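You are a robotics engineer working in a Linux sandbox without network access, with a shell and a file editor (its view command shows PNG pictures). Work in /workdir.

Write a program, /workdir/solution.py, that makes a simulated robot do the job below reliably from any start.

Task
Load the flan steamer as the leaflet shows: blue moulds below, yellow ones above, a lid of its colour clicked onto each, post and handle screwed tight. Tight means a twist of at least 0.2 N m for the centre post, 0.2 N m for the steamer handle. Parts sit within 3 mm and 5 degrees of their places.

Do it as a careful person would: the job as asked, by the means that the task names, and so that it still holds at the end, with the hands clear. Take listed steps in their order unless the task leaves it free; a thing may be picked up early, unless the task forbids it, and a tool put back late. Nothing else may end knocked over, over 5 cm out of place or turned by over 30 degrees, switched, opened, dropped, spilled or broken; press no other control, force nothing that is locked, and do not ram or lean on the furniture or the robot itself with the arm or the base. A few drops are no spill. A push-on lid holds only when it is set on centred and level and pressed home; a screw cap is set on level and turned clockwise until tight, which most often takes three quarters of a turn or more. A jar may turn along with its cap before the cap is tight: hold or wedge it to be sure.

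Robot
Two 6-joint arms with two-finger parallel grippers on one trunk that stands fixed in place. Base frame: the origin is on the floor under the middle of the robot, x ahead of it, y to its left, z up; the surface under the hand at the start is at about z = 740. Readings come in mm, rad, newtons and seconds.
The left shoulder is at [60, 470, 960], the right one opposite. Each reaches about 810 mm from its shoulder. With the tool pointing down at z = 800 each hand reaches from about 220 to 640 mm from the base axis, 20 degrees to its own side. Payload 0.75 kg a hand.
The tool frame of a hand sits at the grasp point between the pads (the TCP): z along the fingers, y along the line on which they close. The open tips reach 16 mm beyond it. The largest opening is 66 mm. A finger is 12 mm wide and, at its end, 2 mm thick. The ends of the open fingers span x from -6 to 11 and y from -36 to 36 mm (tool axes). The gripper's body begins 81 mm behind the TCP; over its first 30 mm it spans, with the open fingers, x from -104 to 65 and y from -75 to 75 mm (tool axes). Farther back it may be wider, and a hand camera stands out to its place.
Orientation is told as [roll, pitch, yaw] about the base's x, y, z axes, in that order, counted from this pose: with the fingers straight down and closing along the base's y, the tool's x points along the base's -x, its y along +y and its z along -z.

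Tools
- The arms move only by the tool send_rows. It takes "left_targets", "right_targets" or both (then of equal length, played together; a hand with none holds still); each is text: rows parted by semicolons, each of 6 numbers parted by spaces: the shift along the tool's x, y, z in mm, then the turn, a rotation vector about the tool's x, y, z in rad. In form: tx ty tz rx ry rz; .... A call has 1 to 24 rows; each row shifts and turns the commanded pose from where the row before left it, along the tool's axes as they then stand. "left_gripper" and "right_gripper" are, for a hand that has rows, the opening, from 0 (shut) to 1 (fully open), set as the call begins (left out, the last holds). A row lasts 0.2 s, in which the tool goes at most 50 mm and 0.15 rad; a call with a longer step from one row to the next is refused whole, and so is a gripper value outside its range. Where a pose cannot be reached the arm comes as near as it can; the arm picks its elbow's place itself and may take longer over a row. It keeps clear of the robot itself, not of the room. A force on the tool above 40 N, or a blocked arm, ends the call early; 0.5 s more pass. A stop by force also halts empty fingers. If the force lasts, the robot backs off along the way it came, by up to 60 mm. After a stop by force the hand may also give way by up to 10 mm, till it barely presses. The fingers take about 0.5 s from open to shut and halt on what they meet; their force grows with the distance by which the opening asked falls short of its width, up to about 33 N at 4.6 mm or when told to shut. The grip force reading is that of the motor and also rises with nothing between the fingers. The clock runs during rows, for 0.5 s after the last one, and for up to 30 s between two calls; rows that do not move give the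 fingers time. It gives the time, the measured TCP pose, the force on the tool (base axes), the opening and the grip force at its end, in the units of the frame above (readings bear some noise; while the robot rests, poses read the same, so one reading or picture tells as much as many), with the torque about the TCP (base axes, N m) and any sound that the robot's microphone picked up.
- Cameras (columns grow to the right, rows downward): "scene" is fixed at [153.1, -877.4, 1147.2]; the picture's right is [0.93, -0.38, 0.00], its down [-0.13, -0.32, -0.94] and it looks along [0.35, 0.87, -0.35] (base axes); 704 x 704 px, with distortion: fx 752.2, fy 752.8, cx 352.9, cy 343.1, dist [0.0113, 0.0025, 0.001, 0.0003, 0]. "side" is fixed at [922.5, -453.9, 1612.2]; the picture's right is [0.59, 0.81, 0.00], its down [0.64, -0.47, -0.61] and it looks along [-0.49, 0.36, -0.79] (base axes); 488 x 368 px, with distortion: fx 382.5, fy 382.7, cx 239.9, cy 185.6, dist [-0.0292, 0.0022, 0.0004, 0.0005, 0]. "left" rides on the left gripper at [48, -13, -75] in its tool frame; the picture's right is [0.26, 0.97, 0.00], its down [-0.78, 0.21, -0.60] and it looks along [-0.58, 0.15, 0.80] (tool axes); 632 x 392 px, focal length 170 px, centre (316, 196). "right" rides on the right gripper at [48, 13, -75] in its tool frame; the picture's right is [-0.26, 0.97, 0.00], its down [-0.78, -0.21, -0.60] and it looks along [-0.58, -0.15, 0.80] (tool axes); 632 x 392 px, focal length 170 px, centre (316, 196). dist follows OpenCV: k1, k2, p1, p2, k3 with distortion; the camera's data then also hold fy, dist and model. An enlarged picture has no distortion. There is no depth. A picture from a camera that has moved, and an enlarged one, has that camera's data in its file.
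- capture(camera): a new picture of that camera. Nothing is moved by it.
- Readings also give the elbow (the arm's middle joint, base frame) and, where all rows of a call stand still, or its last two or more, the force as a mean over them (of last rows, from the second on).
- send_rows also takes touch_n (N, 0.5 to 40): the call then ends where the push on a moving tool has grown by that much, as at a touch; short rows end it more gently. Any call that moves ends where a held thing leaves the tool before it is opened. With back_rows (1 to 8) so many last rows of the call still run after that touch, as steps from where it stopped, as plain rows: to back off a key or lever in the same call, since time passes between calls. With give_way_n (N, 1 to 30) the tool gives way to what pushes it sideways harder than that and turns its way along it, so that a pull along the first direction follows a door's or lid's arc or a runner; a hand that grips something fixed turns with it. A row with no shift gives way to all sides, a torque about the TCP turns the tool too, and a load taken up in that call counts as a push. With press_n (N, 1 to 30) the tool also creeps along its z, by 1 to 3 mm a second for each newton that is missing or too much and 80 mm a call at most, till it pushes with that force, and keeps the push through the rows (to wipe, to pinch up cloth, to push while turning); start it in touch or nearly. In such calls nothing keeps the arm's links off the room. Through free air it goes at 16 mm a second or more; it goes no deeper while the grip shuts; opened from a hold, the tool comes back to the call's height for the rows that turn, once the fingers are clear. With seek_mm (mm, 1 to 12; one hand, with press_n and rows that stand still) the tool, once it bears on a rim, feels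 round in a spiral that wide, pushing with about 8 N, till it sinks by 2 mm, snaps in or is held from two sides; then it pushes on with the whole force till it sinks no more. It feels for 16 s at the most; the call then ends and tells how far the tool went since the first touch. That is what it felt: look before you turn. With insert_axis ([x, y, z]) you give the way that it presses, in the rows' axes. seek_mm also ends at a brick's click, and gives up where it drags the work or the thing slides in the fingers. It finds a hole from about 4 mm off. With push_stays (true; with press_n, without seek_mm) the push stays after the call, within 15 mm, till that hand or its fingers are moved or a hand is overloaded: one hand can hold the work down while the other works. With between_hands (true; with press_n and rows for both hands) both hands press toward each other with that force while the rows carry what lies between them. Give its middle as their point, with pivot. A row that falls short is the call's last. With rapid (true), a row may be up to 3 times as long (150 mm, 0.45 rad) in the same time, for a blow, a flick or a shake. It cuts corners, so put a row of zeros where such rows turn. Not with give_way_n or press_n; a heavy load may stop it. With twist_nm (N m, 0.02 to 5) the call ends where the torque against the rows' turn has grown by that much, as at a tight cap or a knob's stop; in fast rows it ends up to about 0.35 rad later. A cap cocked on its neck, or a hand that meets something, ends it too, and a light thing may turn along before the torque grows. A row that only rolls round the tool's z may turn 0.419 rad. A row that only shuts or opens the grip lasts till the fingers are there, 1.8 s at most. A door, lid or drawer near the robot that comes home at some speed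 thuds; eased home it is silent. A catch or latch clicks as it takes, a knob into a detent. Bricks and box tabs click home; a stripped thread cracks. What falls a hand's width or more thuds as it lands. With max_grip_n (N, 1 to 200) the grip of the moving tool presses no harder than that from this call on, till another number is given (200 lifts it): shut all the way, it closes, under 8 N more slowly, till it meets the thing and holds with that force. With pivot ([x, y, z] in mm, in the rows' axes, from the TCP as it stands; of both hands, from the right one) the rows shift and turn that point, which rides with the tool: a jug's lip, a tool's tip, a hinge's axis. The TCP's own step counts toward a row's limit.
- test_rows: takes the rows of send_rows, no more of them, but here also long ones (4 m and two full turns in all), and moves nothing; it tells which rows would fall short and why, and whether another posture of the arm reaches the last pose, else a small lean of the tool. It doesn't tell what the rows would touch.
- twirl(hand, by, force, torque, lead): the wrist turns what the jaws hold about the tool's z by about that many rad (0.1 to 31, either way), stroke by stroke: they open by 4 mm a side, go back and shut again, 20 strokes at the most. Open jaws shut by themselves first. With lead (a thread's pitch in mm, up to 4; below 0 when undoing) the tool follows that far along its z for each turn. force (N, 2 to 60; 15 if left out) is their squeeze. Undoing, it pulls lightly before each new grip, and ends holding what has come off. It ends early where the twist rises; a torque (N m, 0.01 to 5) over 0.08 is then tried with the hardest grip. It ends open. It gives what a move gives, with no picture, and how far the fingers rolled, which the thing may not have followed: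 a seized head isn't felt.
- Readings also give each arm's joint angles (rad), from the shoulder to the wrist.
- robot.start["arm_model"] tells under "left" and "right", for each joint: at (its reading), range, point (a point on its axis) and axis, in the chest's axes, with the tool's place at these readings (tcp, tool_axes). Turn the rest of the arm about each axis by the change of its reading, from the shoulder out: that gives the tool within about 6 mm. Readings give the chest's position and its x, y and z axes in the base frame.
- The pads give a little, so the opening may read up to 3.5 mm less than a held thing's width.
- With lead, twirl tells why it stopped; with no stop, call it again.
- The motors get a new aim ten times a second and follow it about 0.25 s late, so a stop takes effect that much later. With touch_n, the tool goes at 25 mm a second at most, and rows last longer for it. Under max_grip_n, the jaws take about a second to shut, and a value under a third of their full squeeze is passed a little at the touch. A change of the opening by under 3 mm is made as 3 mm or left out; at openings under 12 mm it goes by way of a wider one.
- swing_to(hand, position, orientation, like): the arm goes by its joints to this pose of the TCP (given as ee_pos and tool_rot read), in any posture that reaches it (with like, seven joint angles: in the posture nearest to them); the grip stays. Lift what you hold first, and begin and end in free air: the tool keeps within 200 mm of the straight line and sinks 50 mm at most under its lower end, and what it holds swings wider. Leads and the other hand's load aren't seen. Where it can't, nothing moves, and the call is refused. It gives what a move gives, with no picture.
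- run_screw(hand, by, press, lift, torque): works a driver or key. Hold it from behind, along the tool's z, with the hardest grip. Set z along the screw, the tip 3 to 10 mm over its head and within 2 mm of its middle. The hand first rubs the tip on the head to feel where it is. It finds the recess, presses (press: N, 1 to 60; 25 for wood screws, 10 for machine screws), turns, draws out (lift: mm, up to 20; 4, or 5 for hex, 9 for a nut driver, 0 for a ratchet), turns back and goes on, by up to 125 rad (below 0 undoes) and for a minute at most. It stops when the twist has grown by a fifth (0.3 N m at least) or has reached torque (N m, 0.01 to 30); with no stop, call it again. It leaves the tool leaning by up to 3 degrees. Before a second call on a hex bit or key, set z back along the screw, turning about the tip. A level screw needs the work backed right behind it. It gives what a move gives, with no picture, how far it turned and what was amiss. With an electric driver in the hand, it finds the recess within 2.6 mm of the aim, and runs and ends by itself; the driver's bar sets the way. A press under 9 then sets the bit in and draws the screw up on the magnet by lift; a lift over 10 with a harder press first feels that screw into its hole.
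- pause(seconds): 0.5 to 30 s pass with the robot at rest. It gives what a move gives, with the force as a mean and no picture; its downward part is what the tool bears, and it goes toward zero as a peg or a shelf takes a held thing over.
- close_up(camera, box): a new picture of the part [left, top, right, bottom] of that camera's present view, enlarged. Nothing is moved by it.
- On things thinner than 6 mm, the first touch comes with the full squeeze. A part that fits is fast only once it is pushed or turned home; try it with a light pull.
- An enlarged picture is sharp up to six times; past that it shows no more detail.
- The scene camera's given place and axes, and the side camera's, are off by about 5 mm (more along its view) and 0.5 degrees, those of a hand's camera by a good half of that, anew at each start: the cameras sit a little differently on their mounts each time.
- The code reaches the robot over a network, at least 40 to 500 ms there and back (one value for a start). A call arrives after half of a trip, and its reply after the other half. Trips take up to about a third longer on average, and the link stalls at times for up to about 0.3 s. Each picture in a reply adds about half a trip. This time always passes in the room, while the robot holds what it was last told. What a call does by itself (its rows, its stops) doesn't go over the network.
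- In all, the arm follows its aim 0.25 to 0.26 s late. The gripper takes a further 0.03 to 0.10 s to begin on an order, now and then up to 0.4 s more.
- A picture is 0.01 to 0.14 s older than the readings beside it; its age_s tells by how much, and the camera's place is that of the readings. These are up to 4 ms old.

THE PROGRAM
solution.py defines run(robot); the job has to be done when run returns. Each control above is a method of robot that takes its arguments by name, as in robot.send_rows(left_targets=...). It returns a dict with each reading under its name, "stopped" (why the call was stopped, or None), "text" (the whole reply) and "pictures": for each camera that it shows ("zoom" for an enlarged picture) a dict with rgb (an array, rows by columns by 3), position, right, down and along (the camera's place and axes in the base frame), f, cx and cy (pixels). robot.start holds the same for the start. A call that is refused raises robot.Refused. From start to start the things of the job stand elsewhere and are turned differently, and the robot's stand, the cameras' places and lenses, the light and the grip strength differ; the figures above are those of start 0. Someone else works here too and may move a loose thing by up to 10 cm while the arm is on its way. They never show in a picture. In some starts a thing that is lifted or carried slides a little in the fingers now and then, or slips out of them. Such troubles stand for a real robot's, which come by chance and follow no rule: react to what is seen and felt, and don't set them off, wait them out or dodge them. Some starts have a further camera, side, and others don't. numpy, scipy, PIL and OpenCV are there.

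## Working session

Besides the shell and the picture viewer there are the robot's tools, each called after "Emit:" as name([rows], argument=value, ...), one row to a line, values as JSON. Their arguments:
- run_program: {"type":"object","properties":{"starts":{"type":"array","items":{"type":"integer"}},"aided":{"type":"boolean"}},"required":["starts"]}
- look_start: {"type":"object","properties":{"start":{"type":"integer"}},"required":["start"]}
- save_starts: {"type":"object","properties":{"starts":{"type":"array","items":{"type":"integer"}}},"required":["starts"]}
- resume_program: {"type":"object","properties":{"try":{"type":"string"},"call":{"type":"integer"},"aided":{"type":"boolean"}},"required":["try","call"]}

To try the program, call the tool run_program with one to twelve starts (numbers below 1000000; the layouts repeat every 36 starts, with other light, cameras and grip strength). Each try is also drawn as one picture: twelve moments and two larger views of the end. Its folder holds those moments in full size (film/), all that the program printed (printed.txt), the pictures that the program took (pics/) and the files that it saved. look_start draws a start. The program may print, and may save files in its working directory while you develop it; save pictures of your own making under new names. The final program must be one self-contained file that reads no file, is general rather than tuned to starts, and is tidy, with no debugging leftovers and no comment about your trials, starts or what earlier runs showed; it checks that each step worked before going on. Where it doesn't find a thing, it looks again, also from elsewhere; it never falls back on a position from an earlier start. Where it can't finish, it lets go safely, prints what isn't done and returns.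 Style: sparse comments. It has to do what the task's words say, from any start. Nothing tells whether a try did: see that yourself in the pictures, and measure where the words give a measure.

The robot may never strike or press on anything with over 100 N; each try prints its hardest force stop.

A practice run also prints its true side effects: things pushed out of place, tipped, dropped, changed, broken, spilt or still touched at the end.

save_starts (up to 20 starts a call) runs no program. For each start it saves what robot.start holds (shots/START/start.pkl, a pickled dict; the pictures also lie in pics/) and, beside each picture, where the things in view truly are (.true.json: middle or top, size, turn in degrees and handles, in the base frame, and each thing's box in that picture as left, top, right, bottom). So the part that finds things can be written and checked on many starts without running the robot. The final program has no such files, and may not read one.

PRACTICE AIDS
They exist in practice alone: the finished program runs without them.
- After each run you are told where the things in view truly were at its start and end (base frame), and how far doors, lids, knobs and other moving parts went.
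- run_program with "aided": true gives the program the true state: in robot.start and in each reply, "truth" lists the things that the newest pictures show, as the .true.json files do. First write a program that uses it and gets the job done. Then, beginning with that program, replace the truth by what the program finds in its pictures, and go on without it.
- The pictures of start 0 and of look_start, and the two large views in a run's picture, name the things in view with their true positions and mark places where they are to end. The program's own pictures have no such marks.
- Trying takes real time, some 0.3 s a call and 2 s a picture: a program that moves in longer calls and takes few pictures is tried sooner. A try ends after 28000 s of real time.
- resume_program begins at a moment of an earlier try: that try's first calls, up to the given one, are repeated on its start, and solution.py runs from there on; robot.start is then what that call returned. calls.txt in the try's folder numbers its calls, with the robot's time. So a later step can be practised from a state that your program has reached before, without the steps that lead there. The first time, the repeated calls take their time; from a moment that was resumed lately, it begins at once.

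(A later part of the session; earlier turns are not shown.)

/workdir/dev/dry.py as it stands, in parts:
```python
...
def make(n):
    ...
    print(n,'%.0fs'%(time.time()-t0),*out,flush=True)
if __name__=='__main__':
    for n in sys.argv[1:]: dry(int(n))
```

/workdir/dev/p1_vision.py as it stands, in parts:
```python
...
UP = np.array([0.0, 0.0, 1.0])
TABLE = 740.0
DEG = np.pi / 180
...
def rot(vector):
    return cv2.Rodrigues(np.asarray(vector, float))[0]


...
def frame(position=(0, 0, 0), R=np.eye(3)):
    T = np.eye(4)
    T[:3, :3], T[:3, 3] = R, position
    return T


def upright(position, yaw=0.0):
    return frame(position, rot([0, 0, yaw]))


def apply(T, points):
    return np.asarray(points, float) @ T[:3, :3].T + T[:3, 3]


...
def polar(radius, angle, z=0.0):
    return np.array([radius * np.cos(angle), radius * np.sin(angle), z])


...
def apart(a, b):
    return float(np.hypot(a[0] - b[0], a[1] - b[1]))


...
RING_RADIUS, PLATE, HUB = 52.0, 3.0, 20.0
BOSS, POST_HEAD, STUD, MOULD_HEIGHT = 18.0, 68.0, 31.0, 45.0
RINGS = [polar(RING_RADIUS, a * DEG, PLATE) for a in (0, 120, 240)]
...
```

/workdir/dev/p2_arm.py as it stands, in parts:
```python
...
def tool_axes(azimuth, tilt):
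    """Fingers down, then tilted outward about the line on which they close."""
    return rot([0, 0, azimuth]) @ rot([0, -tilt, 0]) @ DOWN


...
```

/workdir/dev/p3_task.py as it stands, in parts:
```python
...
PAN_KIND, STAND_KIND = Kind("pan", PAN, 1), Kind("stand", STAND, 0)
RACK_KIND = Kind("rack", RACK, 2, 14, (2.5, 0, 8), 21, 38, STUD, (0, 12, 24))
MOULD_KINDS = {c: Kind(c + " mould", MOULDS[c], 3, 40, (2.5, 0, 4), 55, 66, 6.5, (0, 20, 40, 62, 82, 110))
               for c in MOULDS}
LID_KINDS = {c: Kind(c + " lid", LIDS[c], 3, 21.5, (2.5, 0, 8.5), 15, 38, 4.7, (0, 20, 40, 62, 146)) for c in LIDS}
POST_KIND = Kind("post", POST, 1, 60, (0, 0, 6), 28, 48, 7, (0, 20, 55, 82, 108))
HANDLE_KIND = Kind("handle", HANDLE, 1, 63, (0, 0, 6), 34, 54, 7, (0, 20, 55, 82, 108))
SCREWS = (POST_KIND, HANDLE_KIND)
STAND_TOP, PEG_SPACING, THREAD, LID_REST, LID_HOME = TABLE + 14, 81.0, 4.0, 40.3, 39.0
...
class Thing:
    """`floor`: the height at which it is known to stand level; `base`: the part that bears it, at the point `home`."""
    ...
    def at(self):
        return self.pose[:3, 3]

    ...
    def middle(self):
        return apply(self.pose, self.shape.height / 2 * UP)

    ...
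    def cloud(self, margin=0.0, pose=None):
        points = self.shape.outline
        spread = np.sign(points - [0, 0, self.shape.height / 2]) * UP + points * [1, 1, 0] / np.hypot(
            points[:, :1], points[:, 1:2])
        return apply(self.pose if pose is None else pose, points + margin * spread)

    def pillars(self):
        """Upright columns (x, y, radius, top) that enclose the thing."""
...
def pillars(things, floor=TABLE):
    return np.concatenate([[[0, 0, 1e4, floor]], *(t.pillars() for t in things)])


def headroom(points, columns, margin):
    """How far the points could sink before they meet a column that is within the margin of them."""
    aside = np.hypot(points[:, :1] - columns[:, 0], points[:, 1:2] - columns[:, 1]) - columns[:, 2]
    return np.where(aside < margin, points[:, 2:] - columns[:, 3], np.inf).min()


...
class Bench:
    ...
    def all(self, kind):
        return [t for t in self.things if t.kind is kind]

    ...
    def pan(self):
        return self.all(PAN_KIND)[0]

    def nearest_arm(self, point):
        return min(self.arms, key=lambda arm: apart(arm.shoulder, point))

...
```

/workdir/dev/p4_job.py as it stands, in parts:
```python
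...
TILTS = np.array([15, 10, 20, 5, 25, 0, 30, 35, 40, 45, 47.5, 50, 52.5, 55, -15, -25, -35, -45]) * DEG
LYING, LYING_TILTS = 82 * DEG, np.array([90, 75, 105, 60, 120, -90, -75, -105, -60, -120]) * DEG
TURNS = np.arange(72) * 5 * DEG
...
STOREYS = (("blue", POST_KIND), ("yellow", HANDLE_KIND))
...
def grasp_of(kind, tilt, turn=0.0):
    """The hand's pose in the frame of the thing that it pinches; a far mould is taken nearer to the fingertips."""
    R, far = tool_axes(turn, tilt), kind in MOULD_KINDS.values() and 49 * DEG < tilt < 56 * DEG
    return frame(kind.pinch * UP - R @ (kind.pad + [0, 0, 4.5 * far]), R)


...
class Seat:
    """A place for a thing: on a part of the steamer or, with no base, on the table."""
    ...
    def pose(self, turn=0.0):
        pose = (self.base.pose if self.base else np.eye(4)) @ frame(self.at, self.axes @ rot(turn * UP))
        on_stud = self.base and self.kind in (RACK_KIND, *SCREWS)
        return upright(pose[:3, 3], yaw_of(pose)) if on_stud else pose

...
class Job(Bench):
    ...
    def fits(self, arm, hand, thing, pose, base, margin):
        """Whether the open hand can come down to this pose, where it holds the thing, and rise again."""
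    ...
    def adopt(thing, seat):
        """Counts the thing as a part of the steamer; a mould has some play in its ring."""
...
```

```bash
cd /workdir/dev; cat > cov.py <<'E'
import sys
exec(open('dry.py').read().split("if __name__")[0])
np.set_printoptions(linewidth=200,suppress=True,precision=1)
def scene(n,kind,full):
    job=make(n); post=job.all(POST_KIND)[0].at.copy(); h=job.all(HANDLE_KIND)[0].at.copy()
    job.things=[t for t in job.things if t.kind in (PAN_KIND,STAND_KIND) or (kind is POST_KIND and t.kind is HANDLE_KIND)]
    base,height=job.pan,BOSS
    for colour,sk in STOREYS[:1+full]:
        def put(seat):
            t=Thing(seat.kind,seat.pose()); job.things.append(t); job.adopt(t,seat); return t
        rack=put(Seat(RACK_KIND,base,height*UP))
        for ring in RINGS:
            m=put(Seat(MOULD_KINDS[colour],rack,ring)); put(Seat(LID_KINDS[colour],m,LID_REST*UP))
        if sk is POST_KIND and kind is HANDLE_KIND: base,height=put(Seat(sk,rack,HUB*UP)),POST_HEAD
    return job,(post if kind is POST_KIND else h)
def lying(kind,mid,a):
    R=rot(polar(LYING,a)); return frame(np.r_[mid[:2],TABLE]-R[:,2]*[1,1,0]*kind.shape.height/2-(kind.shape.outline@R[2]).min()*UP,R)
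def samples(count,seed=0):
    rng=np.random.default_rng(seed); out=[]
    while len(out)<count:
        n=int(rng.integers(0,20)); kind=SCREWS[int(rng.integers(2))]; job,src=scene(n,kind,kind is HANDLE_KIND)
        for _ in range(20):
            u=rng.random()**1.5; mid=src+(job.pan.at-src)*u+np.r_[rng.normal(0,55,2),0]
            t=Thing(kind,lying(kind,mid,rng.random()*6.283))
            if headroom(t.cloud(),pillars(job.things)[1:],0)>0 and t.middle[0]<720:
                job.things.append(t); out.append((n,job,t)); break
    return out
def can(job,t,tilts,roll,pinch=None,pad=None,gape=None):
    kind=t.kind; old=kind.pinch,kind.pad,kind.gape
    kind.pinch,kind.pad,kind.gape=pinch or old[0],old[1] if pad is None else np.array([0,0,pad]),gape or old[2]
    try:
        for arm in job.arms:
            arm.reserve=-16
            for tilt in tilts:
                hands=np.array([t.pose@upright((0,0,0),turn)@grasp_of(kind,tilt) for turn in TURNS])
                for h in hands:
                    if abs(h[2,1])<roll and h[2,2]<-0.5 and job.fits(arm,h,t,t.pose,None,6): return arm.name[0],round(tilt/DEG),round(np.arcsin(h[2,1])/DEG)
    finally: kind.pinch,kind.pad,kind.gape=old
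if __name__=='__main__':
    ALL=np.r_[LYING_TILTS,TILTS[TILTS>24*DEG],-np.array([25,35,45])*DEG]; WIDE=np.array([s*a for a in (90,75,105,60,120,45,135,35) for s in (1,-1)])*DEG
    tot=np.zeros(5)
    for n,job,t in samples(int(sys.argv[2]),int(sys.argv[1])):
        a=can(job,t,ALL,0.22); b=a or can(job,t,WIDE,0.22); c=b or can(job,t,WIDE,0.75,pad=12,gape=t.kind.width+11); d=c or can(job,t,WIDE,0.75,pinch=t.kind.pinch-0.001,pad=15,gape=t.kind.width+9)
        tot+=[1,bool(a),bool(b),bool(c),bool(d)]
        if not a: print(n,t.kind.name,t.middle[:2],'az',round(np.arctan2(t.pose[1,2],t.pose[0,2])/DEG),'pan',round(apart(t.middle,job.pan.at)),'sh',round(apart(t.middle,job.nearest_arm(t.middle).shoulder)),b,c,d,flush=True)
    print(tot)
E
(timeout 500 python cov.py 0 100 > /tmp/c0.txt &  timeout 500 python cov.py 1 100 > /tmp/c1.txt; wait); cat /tmp/c0.txt /tmp/c1.txt
```

```text
17 handle [549.3 121.7] az -80 pan 117 sh 600 None None None
0 post [583.8 102.1] az -130 pan 145 sh 640 None ('l', 90, 14) ('l', 90, 14)
0 post [690.  52.] az -102 pan 252 sh 756 None None None
5 post [685.1  49.5] az -121 pan 247 sh 753 None None None
2 handle [658.3 116.4] az -94 pan 221 sh 695 None None ('l', -120, -24)
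8 handle [531.9 178.4] az -169 pan 135 sh 555 None ('l', 90, 19) ('l', 90, 19)
17 post [545.1 139.9] az 119 pan 121 sh 587 None ('l', -75, -11) ('l', -75, -11)
8 post [659.   45.6] az -31 pan 222 sh 734 None None None
8 handle [637.6  30.5] az 77 pan 204 sh 726 None None ('l', 60, -36)
11 handle [561.8  60. ] az -100 pan 123 sh 648 None None None
10 handle [552.1 153.9] az 71 pan 115 sh 585 None None None
11 post [565.1  31.3] az 60 pan 134 sh 669 None None ('l', 45, -30)
7 post [643.   77.2] az -116 pan 203 sh 703 None None ('l', 105, 31)
14 post [689.3 168.1] az -63 pan 264 sh 698 None ('l', -105, -28) ('l', -105, -28)
7 handle [501.2 -35.7] az 26 pan 131 sh 619 None ('r', 90, 24) ('r', 90, 24)
17 post [636.5  26.3] az 175 pan 204 sh 727 None None None
3 handle [594.5  75.8] az -111 pan 164 sh 664 None None ('r', -35, -21)
18 post [605.2  93.8] az -2 pan 166 sh 662 None None None
8 handle [630.4  25.1] az 84 pan 198 sh 723 None None None
9 handle [645.2 -37.5] az 155 pan 169 sh 728 None None None
1 handle [591.6 132.4] az 157 pan 159 sh 630 None None None
11 handle [698.1 -30.3] az 171 pan 281 sh 775 None None None
0 handle [676.6  31.7] az 51 pan 241 sh 757 None None None
16 post [567.7  44.7] az 97 pan 132 sh 662 None None ('l', 45, 8)
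3 handle [543.1  42. ] az 69 pan 136 sh 646 None None None
13 post [701.4  69.3] az 156 pan 262 sh 756 None None None
19 post [589.1  34.4] az 26 pan 177 sh 685 None ('r', 135, 9) ('r', 135, 9)
4 post [675.2 136.3] az -39 pan 239 sh 700 None None None
6 handle [642.5  -1.7] az -138 pan 218 sh 747 None ('r', 35, -6) ('r', 35, -6)
18 post [521.1 166.8] az -68 pan 119 sh 552 None ('l', -105, 37) ('l', -105, 37)
19 handle [654.  121.3] az 144 pan 214 sh 689 None ('l', 60, 5) ('l', 60, 5)
13 handle [539.5 -11.2] az 68 pan 135 sh 664 None ('r', 120, 12) ('r', 120, 12)
3 handle [596.   19.6] az 147 pan 191 sh 700 None None ('r', 90, -42)
15 handle [601.3 -59.9] az -41 pan 214 sh 679 None ('r', 90, 26) ('r', 90, 26)
6 handle [646.3  67.4] az 162 pan 207 sh 711 None ('l', -60, -18) ('l', -60, -18)
19 handle [554.2   6.7] az -21 pan 168 sh 677 None ('r', 90, 31) ('r', 90, 31)
19 handle [537.2  27.5] az -61 pan 141 sh 651 None ('r', 75, 26) ('r', 75, 26)
9 handle [717.9  55.5] az -89 pan 229 sh 778 None None None
19 handle [581.4  60.1] az 149 pan 158 sh 663 None None None
7 post [717.3  97.9] az -36 pan 278 sh 755 None None None
16 post [654.   90.9] az -78 pan 214 sh 705 None ('l', -120, -18) ('l', -120, -18)
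4 handle [679.2 165.7] az 53 pan 240 sh 690 None ('l', 90, -32) ('l', 90, -32)
16 post [661.1 141.3] az -103 pan 229 sh 685 None ('l', 90, 27) ('l', 90, 27)
5 post [525.6   8.8] az -124 pan 111 sh 655 None ('r', 45, -36) ('r', 45, -36)
19 post [561.8  31.3] az 6 pan 157 sh 667 None ('r', -105, -34) ('r', -105, -34)
4 handle [580.7  98.9] az 166 pan 162 sh 639 None None None
9 post [606.2 117.1] az -128 pan 145 sh 650 None ('l', 90, 18) ('l', 90, 18)
0 post [678.2 119.7] az -148 pan 241 sh 711 None ('l', 75, 38) ('l', 75, 38)
14 post [472.2 211.7] az -36 pan 136 sh 487 None ('l', 75, -33) ('l', 75, -33)
4 post [560.2 179.8] az -101 pan 120 sh 578 None None None
0 handle [666.8  41.1] az 82 pan 230 sh 743 None None None
6 post [560.1 -40.9] az -56 pan 170 sh 659 None ('r', 90, 21) ('r', 90, 21)
1 handle [595.9 143.2] az 108 pan 160 sh 628 None None None
11 post [645.9   2.3] az -45 pan 220 sh 750 None None None
13 handle [580.1   3. ] az 156 pan 160 sh 699 None None ('r', 90, -35)
18 handle [551.3  -5.3] az 40 pan 140 sh 676 None ('r', -120, -25) ('r', -120, -25)
[100.  44.  44.  68.  76.]
9 handle [705.   76.3] az -104 pan 220 sh 756 None None None
1 handle [686.4 115. ] az -170 pan 255 sh 720 None None ('l', -60, -30)
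7 handle [590.5 -13. ] az 123 pan 177 sh 700 None ('r', -105, 33) ('r', -105, 33)
16 post [618.8 146. ] az -167 pan 191 sh 646 None ('l', 90, 31) ('l', 90, 31)
7 handle [697.8   5.7] az 51 pan 268 sh 789 None None None
18 post [598.8 -27.7] az -44 pan 192 sh 697 None ('r', 90, 29) ('r', 90, 29)
7 post [536.6 142. ] az 128 pan 115 sh 579 None ('l', 60, 37) ('l', 60, 37)
5 handle [573.1 -43.1] az -33 pan 181 sh 667 None ('r', 90, 33) ('r', 90, 33)
0 handle [571.  -21.9] az -68 pan 166 sh 679 None ('r', 90, 27) ('r', 90, 27)
15 handle [ 663.8 -107.4] az 98 pan 292 sh 704 None ('r', -105, 33) ('r', -105, 33)
6 post [659.8  -0.1] az 159 pan 234 sh 762 None None None
10 handle [552.7  88.6] az 105 pan 145 sh 623 None None None
3 post [697.5  93.7] az -93 pan 260 sh 740 None None None
9 handle [595.1 106.2] az -19 pan 130 sh 647 None None ('l', -105, 41)
3 post [564.   86.1] az 62 pan 132 sh 634 None ('l', 45, -17) ('l', 45, -17)
19 post [545.6  80.5] az 57 pan 117 sh 622 None None None
8 post [630.6 133.3] az -121 pan 198 sh 662 None ('l', 105, 25) ('l', 105, 25)
1 handle [626.9  95.4] az -9 pan 205 sh 680 None None None
8 handle [651.6 -32.3] az -89 pan 240 sh 736 None None ('r', 75, 43)
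11 post [696.2  39.8] az -148 pan 259 sh 768 None None None
13 handle [619.6   7.3] az -177 pan 194 sh 726 None None ('r', -60, 38)
9 handle [713.9   4.4] az -75 pan 225 sh 803 None None None
0 post [681.3  86.7] az 68 pan 241 sh 730 None None None
17 post [652.6 107. ] az -90 pan 214 sh 695 None ('l', 105, 25) ('l', 105, 25)
16 handle [664.8  72. ] az 24 pan 225 sh 724 None None None
7 post [637.7 168.6] az -83 pan 217 sh 652 None ('l', 105, 13) ('l', 105, 13)
1 handle [579.1 110.8] az -129 pan 155 sh 631 None None None
7 post [602.  93.] az 5 pan 163 sh 660 None None None
2 handle [602.4 -13.5] az -16 pan 187 sh 709 None None ('r', 105, 31)
15 handle [663.6 -59.8] az -5 pan 264 sh 730 None None None
9 handle [640.6 -84.4] az 68 pan 189 sh 697 None ('r', 120, -22) ('r', 120, -22)
18 handle [638.8 104.3] az -132 pan 200 sh 685 None None ('l', -90, -27)
9 post [581.3 -37.2] az 55 pan 113 sh 678 None None None
0 handle [629.6 -31.7] az 17 pan 220 sh 718 None ('r', 135, 13) ('r', 135, 13)
17 handle [658.5  25.9] az 81 pan 225 sh 745 None None None
11 handle [573.7 -57.5] az 2 pan 192 sh 659 None ('r', 105, 8) ('r', 105, 8)
9 post [637.4 148.1] az -9 pan 189 sh 661 None ('l', -105, 16) ('l', -105, 16)
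1 post [671.5 296.4] az 55 pan 259 sh 636 None ('l', 90, -29) ('l', 90, -29)
7 handle [661.   82.2] az 76 pan 221 sh 715 None None ('l', 75, -41)
1 handle [552.7  87.7] az -60 pan 146 sh 624 None None None
19 post [559.9  55.1] az -99 pan 141 sh 650 None ('r', 45, 18) ('r', 45, 18)
16 post [550.4 -48.7] az -32 pan 170 sh 647 None ('l', 120, -13) ('l', 120, -13)
3 handle [563.2  16. ] az 0 pan 168 sh 678 None ('r', -105, -34) ('r', -105, -34)
8 handle [655.6 -68.2] az 67 pan 262 sh 718 None None ('r', 120, -32)
6 handle [628.5   0. ] az 85 pan 205 sh 738 None None None
8 handle [572.2 -17.9] az -40 pan 165 sh 683 None ('r', 90, 25) ('r', 90, 25)
16 handle [641.7  99.4] az 87 pan 203 sh 690 None ('l', -75, 27) ('l', -75, 27)
15 handle [669.4 -43.4] az 153 pan 260 sh 744 None None ('r', 60, -43)
4 handle [625.9  54. ] az -159 pan 225 sh 702 None None None
13 handle [578.8  52.7] az 74 pan 141 sh 666 None None None
12 handle [661.5  42.5] az 99 pan 225 sh 738 None None None
9 post [668.  201.7] az 83 pan 247 sh 665 None ('l', 90, -33) ('l', 90, -33)
16 post [492.2 208.1] az 163 pan 138 sh 505 None ('l', 90, 7) ('l', 90, 7)
4 handle [676.6 138.7] az -106 pan 240 sh 700 None ('l', -105, -31) ('l', -105, -31)
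8 post [615.5 171.5] az -123 pan 198 sh 631 None ('l', 90, 13) ('l', 90, 13)
18 handle [675.4 117.3] az 89 pan 238 sh 709 None ('l', 75, -34) ('l', 75, -34)
2 handle [658.7 125.8] az -77 pan 223 sh 691 None ('l', -105, -27) ('l', -105, -27)
[100.  43.  43.  70.  79.]
```

```bash
cd /workdir/dev; cat > cov2.py <<'E'
import sys
exec(open('cov.py').read().rsplit("if __name__",1)[0])
def can2(job,t,pinch,pad,gape,skews,roll=0.75):
    kind=t.kind; old=kind.gape; kind.gape=gape
    try:
        for skew in skews:
          for arm in job.arms:
            arm.reserve=-16
            for tilt in WIDE:
                for turn in TURNS:
                    R=t.pose[:3,:3]@tool_axes(turn,tilt); R=rot(UP*skew*DEG)@R
                    h=frame(apply(t.pose,pinch*UP)-R@[2,0,pad],R)
                    if abs(h[2,1])<roll and h[2,2]<-0.45 and job.fits(arm,h,t,t.pose,None,6): return arm.name[0],round(tilt/DEG),round(np.arcsin(h[2,1])/DEG),skew
    finally: kind.gape=old
ALL=np.r_[LYING_TILTS,TILTS[TILTS>24*DEG],-np.array([25,35,45])*DEG]; WIDE=np.array([s*a for a in (90,75,105,60,120,45,135,35,145) for s in (1,-1)])*DEG
from collections import Counter
tot=Counter()
for n,job,t in samples(int(sys.argv[2]),int(sys.argv[1])):
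    tot['n']+=1
    if can(job,t,ALL,0.22): tot['now']+=1; continue
    k=t.kind
    r=dict(head=can2(job,t,k.pinch,12,k.width+11,[0]), shank=can2(job,t,30,11,32,[0]), foot=can2(job,t,14,12,32,[0]))
    r['skew20']=r['shank'] or can2(job,t,27,11,42,[20,-20]); r['skew40']=r['skew20'] or can2(job,t,25,11,54,[40,-40])
    r['head|shank']=r['head'] or r['shank']; r['head|shank|foot']=r['head|shank'] or r['foot']; r['head|20']=r['head'] or r['skew20']; r['all']=r['head|shank|foot'] or r['skew40']
    for a,v in r.items(): tot[a]+=bool(v)
    if not r['all']: print(n,t.kind.name,t.middle[:2],'az',round(np.arctan2(t.pose[1,2],t.pose[0,2])/DEG),'pan',round(apart(t.middle,job.pan.at)),'sh',round(apart(t.middle,job.nearest_arm(t.middle).shoulder)),flush=True)
print(tot)
E
(timeout 550 python cov2.py 0 100 > /tmp/c0.txt &  timeout 550 python cov2.py 1 100 > /tmp/c1.txt; wait); cat /tmp/c0.txt /tmp/c1.txt
```

```text
17 handle [549.3 121.7] az -80 pan 117 sh 600
0 post [690.  52.] az -102 pan 252 sh 756
5 post [685.1  49.5] az -121 pan 247 sh 753
8 handle [637.6  30.5] az 77 pan 204 sh 726
11 handle [561.8  60. ] az -100 pan 123 sh 648
10 handle [552.1 153.9] az 71 pan 115 sh 585
7 post [643.   77.2] az -116 pan 203 sh 703
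17 post [636.5  26.3] az 175 pan 204 sh 727
3 handle [594.5  75.8] az -111 pan 164 sh 664
18 post [605.2  93.8] az -2 pan 166 sh 662
8 handle [630.4  25.1] az 84 pan 198 sh 723
9 handle [645.2 -37.5] az 155 pan 169 sh 728
1 handle [591.6 132.4] az 157 pan 159 sh 630
11 handle [698.1 -30.3] az 171 pan 281 sh 775
0 handle [676.6  31.7] az 51 pan 241 sh 757
13 post [701.4  69.3] az 156 pan 262 sh 756
4 post [675.2 136.3] az -39 pan 239 sh 700
3 handle [596.   19.6] az 147 pan 191 sh 700
9 handle [717.9  55.5] az -89 pan 229 sh 778
19 handle [581.4  60.1] az 149 pan 158 sh 663
7 post [717.3  97.9] az -36 pan 278 sh 755
5 post [525.6   8.8] az -124 pan 111 sh 655
4 handle [580.7  98.9] az 166 pan 162 sh 639
4 post [560.2 179.8] az -101 pan 120 sh 578
0 handle [666.8  41.1] az 82 pan 230 sh 743
1 handle [595.9 143.2] az 108 pan 160 sh 628
11 post [645.9   2.3] az -45 pan 220 sh 750
13 handle [580.1   3. ] az 156 pan 160 sh 699
Counter({'n': 100, 'now': 44, 'head|shank': 28, 'head|shank|foot': 28, 'head|20': 28, 'all': 28, 'head': 23, 'skew40': 21, 'skew20': 19, 'shank': 18, 'foot': 15})
9 handle [705.   76.3] az -104 pan 220 sh 756
7 handle [697.8   5.7] az 51 pan 268 sh 789
6 post [659.8  -0.1] az 159 pan 234 sh 762
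10 handle [552.7  88.6] az 105 pan 145 sh 623
3 post [697.5  93.7] az -93 pan 260 sh 740
9 handle [595.1 106.2] az -19 pan 130 sh 647
19 post [545.6  80.5] az 57 pan 117 sh 622
8 handle [651.6 -32.3] az -89 pan 240 sh 736
11 post [696.2  39.8] az -148 pan 259 sh 768
13 handle [619.6   7.3] az -177 pan 194 sh 726
9 handle [713.9   4.4] az -75 pan 225 sh 803
0 post [681.3  86.7] az 68 pan 241 sh 730
16 handle [664.8  72. ] az 24 pan 225 sh 724
1 handle [579.1 110.8] az -129 pan 155 sh 631
7 post [602.  93.] az 5 pan 163 sh 660
2 handle [602.4 -13.5] az -16 pan 187 sh 709
18 handle [638.8 104.3] az -132 pan 200 sh 685
17 handle [658.5  25.9] az 81 pan 225 sh 745
7 handle [661.   82.2] az 76 pan 221 sh 715
1 handle [552.7  87.7] az -60 pan 146 sh 624
6 handle [628.5   0. ] az 85 pan 205 sh 738
15 handle [669.4 -43.4] az 153 pan 260 sh 744
4 handle [625.9  54. ] az -159 pan 225 sh 702
13 handle [578.8  52.7] az 74 pan 141 sh 666
12 handle [661.5  42.5] az 99 pan 225 sh 738
Counter({'n': 100, 'now': 43, 'all': 32, 'head|shank|foot': 31, 'head|20': 31, 'head|shank': 30, 'head': 28, 'skew40': 26, 'skew20': 21, 'shank': 19, 'foot': 17})
```

```bash
cd /workdir; for d in 022_start6 023_start6 026_start48 027_start74 027_start82 027_start85 027_start87 027_start88 029_start21 042_start70; do echo "== $d"; grep -n -E "TROUBLE|RELAY|MOUNT (post|handle)|found (post|handle)" runs/$d/printed.txt | grep -E "post|handle" | cut -c1-190 | awk '/slipped/{p=1} p' | head -7; done; cat dev/hooks.py; cat dev/full.py; ls dev/*.py | tr '\n' ' '
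```

```text
== 022_start6
== 023_start6
== 026_start48
== 027_start74
== 027_start82
== 027_start85
== 027_start87
== 027_start88
== 029_start21
== 042_start70


import pickle, time
from PIL import Image
np.set_printoptions(linewidth=220, suppress=True, precision=1)
LOG = open("log.txt", "w")
COUNT = [0]


def log(*a, level=1):
    print(*[round(float(v), 2) if isinstance(v, (float, np.floating)) else v for v in a], file=LOG, flush=True)


def show(name, *fits):
    COUNT[0] += 1
    im = None
    for f in fits:
        im = overlay(f, None, im)
    cv2.putText(im, "%d %s " % (COUNT[0], name) + " ".join("%.2f/%d" % (f.share, f.count) for f in fits), (4, im.shape[0] - 6), 0, 0.5, (255, 255, 0))
    Image.fromarray(im).save("v%03d.jpg" % COUNT[0], quality=88)
    log("  v%03d" % COUNT[0], name, *["| %s lean %.1f yaw %.1f sh %.2f n %d" % (f.pose[:3, 3], lean_of(f.pose) / DEG, yaw_of(f.pose) / DEG, f.share, f.count) for f in fits])


FITS = []
_view_init, _fit_init, _show = View.__init__, Fit.__init__, show
def _vi(self, picture, pose, hidden=()):
    _view_init(self, picture, pose, hidden); self.src = (list(picture["position"]), picture["f"], picture["cx"], picture["cy"]); self.hidden = hidden
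def _fi(self, view, pose, parts, others=(), *a, **k):
    self.args = (pose, a, k, view.pose); _fit_init(self, view, pose, parts, others, *a, **k)
View.__init__, Fit.__init__ = _vi, _fi
def show(name, f):
    _show(name, f)
    nm = lambda L: [([k.name for k in ALL_KINDS() if k.shape is s][0], p) for s, p in L]
    with open("fits.pkl", "ab") as o:
        pickle.dump(dict(n=COUNT[0], name=name, src=f.view.src, hidden=f.view.hidden, args=f.args, parts=nm(f.parts), others=nm(f.others), pose=f.pose, share=f.share), o)


def snap(robot, name, centre, size=160, camera="scene"):
    p = robot.start["pictures"][camera]
    d = np.array(centre) - p["position"]
    z = d @ p["along"]
    u, v, h = p["cx"] + p["f"] * (d @ p["right"]) / z, p["cy"] + p["f"] * (d @ p["down"]) / z, p["f"] * size / z / 2
    r = robot.close_up(camera=camera, box=[int(u - h), int(v - h), int(u - h) + int(2 * h), int(v - h) + int(2 * h)])
    COUNT[0] += 1
    im = r["pictures"]["zoom"]["rgb"].copy()
    cv2.putText(im, "%d %s" % (COUNT[0], name), (4, 16), 0, 0.6, (255, 255, 0))
    Image.fromarray(im).save("s%03d.jpg" % COUNT[0], quality=88)
    return r


RECORDS = []


def record(arm, r):
    extra = [l for l in r["text"].split("\n") if not l.startswith(("left_", "right_", "time", "chest", "left joints", "right joints", "truth"))]
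    if extra and hasattr(arm, "aim"):
        log("  TEXT", r["time"], extra, [k for k in r if not k.startswith(("left", "right", "time", "chest")) and k not in ("text", "stopped", "pictures", "truth")])
    if hasattr(arm, "aim"):
        RECORDS.append((arm.name, r["time"], arm.q, arm.aim.copy(), arm.jacobian(arm.q, arm.fk(arm.q)[:3, 3]), r[arm.name + "_wrist_force"], r[arm.name + "_ft_torque"]))
        pickle.dump(RECORDS, open("records.pkl", "wb"))


class Counted:
    def __init__(self, robot, calls=0):
        self.inner, self.start, self.Refused, self.calls, self.spent = robot, robot.start, robot.Refused, calls, {}
        self.seen = []

    def __getattr__(self, name):
        def call(**kw):
            t = time.time()
            r = getattr(self.inner, name)(**kw)
            self.calls += 1
            if r.get("truth") and r.get("pictures"): self.seen = r["truth"]
            s = self.spent.setdefault(name, [0, 0]); s[0] += 1; s[1] += round(time.time() - t, 2)
            return r
        return call


def plain(x, seen):
    """Object graph -> picklable data that names its classes."""
    if isinstance(x, Kind):
        return ("kind", x.name)
    if isinstance(x, Shape):
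        return ("shape", [k.name for k in ALL_KINDS() if k.shape is x][0])
    if isinstance(x, View):
        return ("val", None)
    if isinstance(x, Counted):
        return ("robot",)
    if type(x).__name__ in ("Job", "Bench", "Arm", "Thing", "Seat"):
        if id(x) not in seen:
            seen[id(x)] = None
            seen[id(x)] = (type(x).__name__, {k: plain(v, seen) for k, v in vars(x).items() if k != "reply"})
        return ("obj", id(x))
    if isinstance(x, (list, tuple)):
        return ("seq", [plain(v, seen) for v in x])
    if isinstance(x, dict):
        return ("dict", [(plain(k, seen), plain(v, seen)) for k, v in x.items()])
    return ("val", x)


def ALL_KINDS():
    return [v for v in globals().values() if isinstance(v, Kind)] + [*MOULD_KINDS.values(), *LID_KINDS.values()]


def mark(job, name):
    seen = {}
    root = plain(job, seen)
    start = dict(job.robot.start); start["pictures"] = {k: dict(v, rgb=v["rgb"].shape) for k, v in start["pictures"].items()}
    pickle.dump((root, seen, start, job.robot.calls, COUNT[0]), open("state%d.pkl" % job.robot.calls, "wb"))
    log("MARK", name, "call", job.robot.calls, "t", job.left.reply["time"] if job.left.reply["time"] > job.right.reply["time"] else job.right.reply["time"], {k: (v[0], round(v[1])) for k, v in job.robot.spent.items()})


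def restore(robot):
    import base64, zlib
    root, seen, start, calls, COUNT[0] = pickle.loads(zlib.decompress(base64.b64decode(STATE)))
    start["pictures"] = {k: dict(v, rgb=np.zeros(v["rgb"], np.uint8)) for k, v in start["pictures"].items()}
    robot = Counted(robot, calls); robot.start = start
    made = {i: object.__new__(globals()[c]) for i, (c, _) in seen.items()}
    def build(x):
        t = x[0]
        if t in ("kind", "shape"):
            k = [k for k in ALL_KINDS() if k.name == x[1]][0]
            return k if t == "kind" else k.shape
        return robot if t == "robot" else made[x[1]] if t == "obj" else [build(v) for v in x[1]] if t == "seq" else {build(k): build(v) for k, v in x[1]} if t == "dict" else x[1]
    for i, (c, d) in seen.items():
        vars(made[i]).update({k: build(v) for k, v in d.items()})
    job = build(root)
    r = robot.pause(seconds=0.5)
    for a in job.arms:
        a.take(r)
    return job


def peek(job):
    if "PEEK" not in globals(): return []
    T = job.robot.capture(camera="side" if "side" in job.robot.start["pictures"] else "scene").get("truth", [])
    return ["%s(%.0f %.0f y%.0f t%.0f)" % (t["name"].split()[-1], *t["centre"][:2], t["yaw"], t["tilt"]) for t in T if apart(t["centre"], job.pan.at) < 35]
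def compare(job, reply):
    T = reply.get('truth', [])
    for t in job.things:
        c = apply(t.pose, [0, 0, t.shape.height / 2]); u = min(T, key=lambda u: apart(u['centre'], c)) if T else None
        log('THING', t.kind.name, t.at, 'yaw %.1f' % (yaw_of(t.pose) / DEG), *((u['name'], c - u['centre']) if u and apart(u['centre'], c) < 45 else ()))
_log, TROUBLES = log, []
def log(*a, **k):
    _log(*a, **k)
    if a[0] == "TROUBLE":
        TROUBLES.append(str(a[1])[:28])
        if TROUBLES[-6:].count(TROUBLES[-1]) >= 4 and "slipped" not in str(a[1]) and "steamer" not in str(a[1]): raise SystemExit
_mark = mark
def mark(job, name):
    if name == "finding the parts": compare(job, job.robot.start)
    log("TRUTH", *["%s(%.1f %.1f %.1f y%.1f t%.1f)" % (t["name"].split()[-1], t["centre"][0], t["centre"][1], t["foot_top_z"][0], t["yaw"], t["tilt"]) for t in job.robot.seen if apart(t["centre"], job.pan.at) < 100])
    _mark(job, name)
    if "STOP" in globals() and STOP(job): raise SystemExit
def run(robot):
    job = restore(robot) if "STATE" in globals() else Job(Counted(robot))
    try:
        undone = job.work()
    except SystemExit:
        return print("stopped")
    job.withdraw()
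    r = snap(job.robot, "end", job.pan.at + [0, 0, 100], 260)
    print("FLAWS", [(t.kind.name, t.at.round()) for t in job.flaws])
    print(f"Not done: {undone}" if undone else "The steamer is loaded.", "t", job.left.reply["time"], "calls", job.robot.calls)
dev/an3.py dev/an3b.py dev/an4.py dev/b1.py dev/b2.py dev/base0.py dev/body1.py dev/body2.py dev/build.py dev/bundle.py dev/cov.py dev/cov2.py dev/d_.py dev/dbg.py dev/dropper.py dev/dry.py dev/dry2.py dev/dry3.py dev/dry4.py dev/e.py dev/e1.py dev/e2.py dev/e3.py dev/e4.py dev/e5.py dev/e6.py dev/e7.py dev/e8.py dev/e9.py dev/ed.py dev/endm.py dev/f1.py dev/f2.py dev/full.py dev/g1.py dev/g2.py dev/g3.py dev/g4.py dev/g5.py dev/g6.py dev/geo1.py dev/geo2.py dev/geo3.py dev/geo4.py dev/geo5.py dev/geo5b.py dev/h1.py dev/h2.py dev/h3.py dev/hb.py dev/hd.py dev/hooks.py dev/hp.py dev/k1.py dev/kin.py dev/layouts.py dev/mont.py dev/ms.py dev/mt.py dev/old_p3.py dev/p1_v2.py dev/p1_vision.py dev/p2_arm.py dev/p3_task.py dev/p3_v1.py dev/p3_v2.py dev/p4_job.py dev/p4_v2.py dev/play.py dev/plot.py dev/rc.py dev/rf.py dev/rim.py dev/rr.py dev/s1.py dev/t1.py dev/t2.py dev/t3.py dev/t4.py dev/t5.py dev/t6.py dev/t7.py dev/why.py dev/x1.py dev/x10.py dev/x11.py dev/x12.py dev/x13.py dev/x14.py dev/x2.py dev/x3.py dev/x4.py dev/x5.py dev/x6.py dev/x7.py dev/x8.py dev/x9.py dev/xlib.py dev/z1.py 
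```

```bash
cd /workdir; cat dev/dbg.py; ls -t dev/*.pkl | head; ls runs/047_start206 | head; for f in dev/drop*.py dev/fake*.py dev/res*.py; do [ -f $f ] && { echo "== $f"; cat $f; }; done
```

```text
def overlay(fit, text='', im=None):
    v=fit.view
    if im is None:
        im=np.clip(v.rgb*1.15,0,255).astype(np.uint8)
        im[(v.free==0)&(np.indices(v.free.shape).sum(0)%6==0)]=(90,0,90)
    P,N,C=fit.edges()
    if len(P):
        uv=v.project(P); off=v.match(uv,N,C,3); sc=v.scale(P.mean(0))
        for (x,y),o,c in zip(uv,off,C):
            col=(255,0,0) if np.isnan(o) or abs(o)>max(1,0.3*sc) else (0,255,0) if c.any() else (0,255,255)
            cv2.rectangle(im,(int(x),int(y)),(int(x)+1,int(y)+1),col,-1)
    if text is not None:
        cv2.putText(im,'%s sh %.2f n %d'%(text,fit.share,fit.count),(4,im.shape[0]-6),0,0.45,(255,255,0))
    return im
dev/lying.pkl
dev/an3b.pkl
dev/rackposes.pkl
calls.txt
film
film.png
pics
printed.txt
solution.py
== dev/dropper.py
ARMED = [None]
_play = Arm.play
def play(self, rows, width, **options):
    if ARMED[0] is None or not self.load or len(rows) < 6:
        return _play(self, rows, width, **options)
    k, ARMED[0] = max(int(ARMED[0] * (len(rows) - 2)), 1), None
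    _play(self, rows[:k], width, **options)
    log("DROP", self.load.kind.name, (self.hand @ self.load.held)[:3, 3])
    self.send(rows[k:k + 2], min(self.width + 12, 66))
    self.grip(0, 3)
Arm.play = play
```

```bash
cd /workdir; ls runs/042_start70 | grep -v -E "^(v|s)[0-9]+.jpg|state" | head; for d in 022_start6 023_start6 026_start48 027_start74 027_start82 027_start85 027_start87 027_start88 029_start21 042_start70; do f=$(find runs/$d -name log.txt | head -1); echo "== $d $f"; [ -n "$f" ] && grep -E "TROUBLE|RELAY|MOUNT (post|handle)|found (post|handle)" $f | grep -E "post|handle" | cut -c1-170 | awk '/slipped/{p=1} p' | head -6; done; cat dev/hd.py dev/dry4.py; ls -t dev/*.py | head -12
```

```text
calls.txt
film
film.png
fits.pkl
log.txt
pics
printed.txt
records.pkl
solution.py
== 022_start6 runs/022_start6/log.txt
TROUBLE the handle slipped out of the fingers
  v198 found handle 0.75 | [578.2  24.2 753.4] lean 0.4 yaw 7.6 sh 0.75 n 78
RELAY handle [578.2  24.2 753.4] left [600.  215.9 740. ]
MOUNT handle [600.9 214.8 739.3] left tilt 15.0 [ 0.  0. 24.]
TROUBLE the handle is not where it was
  v326 found handle 0.47 | [612.2 167.9 757.6] lean 48.9 yaw -12.2 sh 0.47 n 73
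== 023_start6 runs/023_start6/log.txt
TROUBLE the post slipped out of the fingers
  v173 found post 0.90 | [589.9 103.6 746.9] lean 0.3 yaw 0.0 sh 0.90 n 98
MOUNT post [589.9 103.6 746.9] left tilt 20.0 [ 0.  0. 24.]
TROUBLE the post is not where it was
  v177 found post 0.89 | [591.1 102.9 746.8] lean 0.2 yaw -0.0 sh 0.89 n 97
MOUNT post [591.1 102.9 746.8] left tilt 20.0 [ 0.  0. 24.]
== 026_start48 runs/026_start48/log.txt
TROUBLE the post slipped out of the fingers
  v181 found post 0.88 | [611.6 112.9 750.5] lean 0.5 yaw -0.1 sh 0.97 n 128
MOUNT post [611.6 112.9 750.5] left tilt 25.0 [ 0.  0. 24.]
RELAY handle [610.1  30.6 755.7] left [348.  -81.2 740. ]
MOUNT handle [347.7 -83.2 740.2] left tilt 20.0 [ 0.  0. 24.]
== 027_start74 runs/027_start74/log.txt
TROUBLE the post slipped out of the fingers
  v183 found post 0.96 | [597.  106.8 750.8] lean 0.4 yaw -5.4 sh 0.96 n 100
MOUNT post [597.  106.8 750.8] left tilt 20.0 [ 0.  0. 24.]
RELAY handle [610.2  28.9 755.7] left [300.   -9.9 740. ] lean 0.0  tilt 35.0
MOUNT handle [301.5 -11.  739.2] left tilt 15.0 [ 0.  0. 24.]
== 027_start82 runs/027_start82/log.txt
TROUBLE the post slipped out of the fingers
  v172 found post 0.89 | [559.6 212.9 742.3] lean 58.7 yaw -10.7 sh 0.89 n 85
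TROUBLE the post can't be taken where it lies
  v173 found post 0.82 | [556.8 213.9 748.1] lean 57.7 yaw 10.2 sh 0.82 n 84
TROUBLE the post can't be taken where it lies
  v174 found post 0.85 | [557.3 214.1 749.6] lean 60.1 yaw 10.2 sh 0.85 n 82
== 027_start85 runs/027_start85/log.txt
TROUBLE the post slipped out of the fingers
  v163 found post 0.54 | [648.2 151.5 752.3] lean 0.1 yaw 0.0 sh 0.55 n 114
MOUNT post [648.2 151.5 752.3] left tilt 25.0 [ 0.  0. 24.]
RELAY handle [637.9  71.8 756.5] left [348.  -57.4 740. ] lean 0.0  tilt 35.0
MOUNT handle [347.2 -61.8 742.7] left tilt 15.0 [ 0.  0. 24.]
== 027_start87 runs/027_start87/log.txt
TROUBLE the handle slipped out of the fingers
  v186 found handle 0.89 | [552.  -15.2 760.6] lean 82.2 yaw -3.1 sh 0.97 n 64
TROUBLE the handle can't be taken where it lies
  v322 found handle 0.44 | [598.   63.7 766.7] lean 84.6 yaw 14.7 sh 0.44 n 70
  v323 found handle 0.16 | [626.   73.7 759.1] lean 0.1 yaw 0.0 sh 0.37 n 77
  v324 found handle 0.32 | [604.6  91.3 793.3] lean 104.0 yaw -6.7 sh 0.37 n 77
== 027_start88 runs/027_start88/log.txt
TROUBLE the post slipped out of the fingers
  v188 found post 0.79 | [553.5 163.1 759.7] lean 82.5 yaw -0.1 sh 0.83 n 82
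TROUBLE the post can't be taken where it lies
  v189 found post 0.83 | [550.4 163.8 764.2] lean 80.0 yaw 1.6 sh 0.85 n 91
TROUBLE the post can't be taken where it lies
  v190 found post 0.75 | [550.6 164.3 763.1] lean 81.1 yaw 0.1 sh 0.78 n 89
== 029_start21 runs/029_start21/log.txt
TROUBLE the post slipped out of the fingers
  v150 found post 0.18 | [607.4 -17.5 796. ] lean 81.0 yaw -1.0 sh 0.62 n 91
  v151 found post 0.43 | [656.1 122.8 759.2] lean 81.6 yaw -5.6 sh 0.46 n 103
  v152 found post 0.58 | [633.4  78.2 763.2] lean 72.4 yaw 3.1 sh 0.58 n 71
  v153 found post 0.43 | [622.6 182.4 773.3] lean 106.7 yaw -5.8 sh 0.55 n 84
  v154 found post 0.44 | [517.4 116.2 839.4] lean 116.4 yaw 7.4 sh 0.45 n 75
== 042_start70 runs/042_start70/log.txt
TROUBLE the handle slipped out of the fingers 
  v413 found handle 0.65 | [456.  -69.7 737.9] lean 3.9 yaw 10.5 sh 0.81 n 56
MOUNT handle [455.3 -70.5 740.6] left tilt 30.0 [ 0.  0. 24.] reserve 0
MOUNT handle [399.  -11.  740.2] left tilt 15.0 [ 0.  0. 24.] reserve 0
from rr import *
import glob,os
exec(open('p2_arm.py').read()); exec(open('p3_task.py').read())
def pic_for(d,v):
    a=np.array(Image.open(f'{d}/v{v:03d}.jpg').resize((40,25)),float)
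    fs=sorted(glob.glob(d+'/pics/*_zoom.png'))[:40]
    return os.path.basename(min(fs,key=lambda f:np.median(np.abs(np.clip(np.array(Image.open(f).convert('RGB').resize((40,25)),float)*1.15,0,255)-a))))[:-4]
rows=[]
for n,vs in ((14,(2,19)),(6,(2,21)),(9,(2,15)),(17,(2,23))):
  for k in vs:
    d=f'../runs/022_start{n}'; v=load(d,pic_for(d,k))
    seed=v.blobs('red',(86,100),760,[])[0]; at=seed
    f=max((Fit(v,g,alone(PAN),(),(15,20,0.08,0.001),32) for g in at_depths(v,upright([*at[:2],TABLE]),np.arange(-2,3)*8)),key=lambda f:f.share)
    f=Fit(v,f.pose,alone(PAN),(),(15,20,0.08,0.001),6)
    v.pose=inv(f.pose)@v.pose; v.pose=frame((440,80,TABLE))@v.pose; at=np.array([440,80,TABLE])
    old=Bench.heading(v,at)/DEG
    A=np.arange(0,360,0.5); pts=np.array([at+polar(r,a*DEG,22) for r in np.arange(92,122,0.5) for a in A])
    uv=v.project(pts).reshape(60,720,2).astype(np.float32); im=cv2.remap(v.rgb,uv,None,cv2.INTER_LINEAR).astype(np.uint8)
    for s in (90,270): cv2.line(im,(int((s+old)*2),0),(int((s+old)*2),59),(0,255,0))
    rows.append(cv2.resize(im,None,fx=2,fy=1.5)); print(n,k,round(f.share,2),round(old,1))
Image.fromarray(np.vstack(rows)).save('m.png')
import sys,json,glob
from PIL import Image
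src=open('dry.py').read().split("if __name__")[0]
src=src.replace("[['blue','yellow'][cnt[t['name']]%2]]","[colour(n,t)]").replace("    pass\n    return job","""    rng=np.random.default_rng(SEED)
    for a in job.arms: a.offsets=rng.normal(0,np.sqrt(np.diag(a.variance)))
    d=rng.normal(0,2,2)
    for t in job.things: t.pose=frame([*(d+rng.normal(0,1.5,2)),0])@t.pose
    return job""").replace("w,step,sub=job.to_do(); step(sub)","w,step,sub=job.to_do(); step(sub); out[-1]+='!%d'%job.left.reserve if job.left.reserve else ''; job.left.reserve=job.right.reserve=0")
src=src.replace("*out,flush=True)","SEED,*[o for o in out if 'FAIL' in o or '!' in o],flush=True)")
def colour(n,t):
    v=0
    for f in glob.glob(f'/workdir/shots/{n}/pics/*.true.json'):
        im=np.asarray(Image.open(f.replace('.true.json','.png')).convert('RGB')).astype(float)
        for u in json.load(open(f))['things']:
            if u['centre']==t['centre'] and 'box' in u:
                l,tp,r,b=[max(int(x),0) for x in u['box']]; p=im[tp:b,l:r].reshape(-1,3)+8
                v+=((p[:,2]>1.3*p[:,0]).sum()-((p[:,2]<0.45*p[:,1])&(p[:,1]>0.65*p[:,0])).sum())/max(len(p),1)
    return 'blue' if v>0 else 'yellow'
exec(src)
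for a in sys.argv[2:]:
    for SEED in range(*map(int,sys.argv[1].split(":"))): dry(int(a))
dev/cov2.py
dev/cov.py
dev/hp.py
dev/endm.py
dev/p4_job.py
dev/e9.py
dev/x14.py
dev/full.py
dev/e8.py
dev/e7.py
dev/p2_arm.py
dev/e6.py
```

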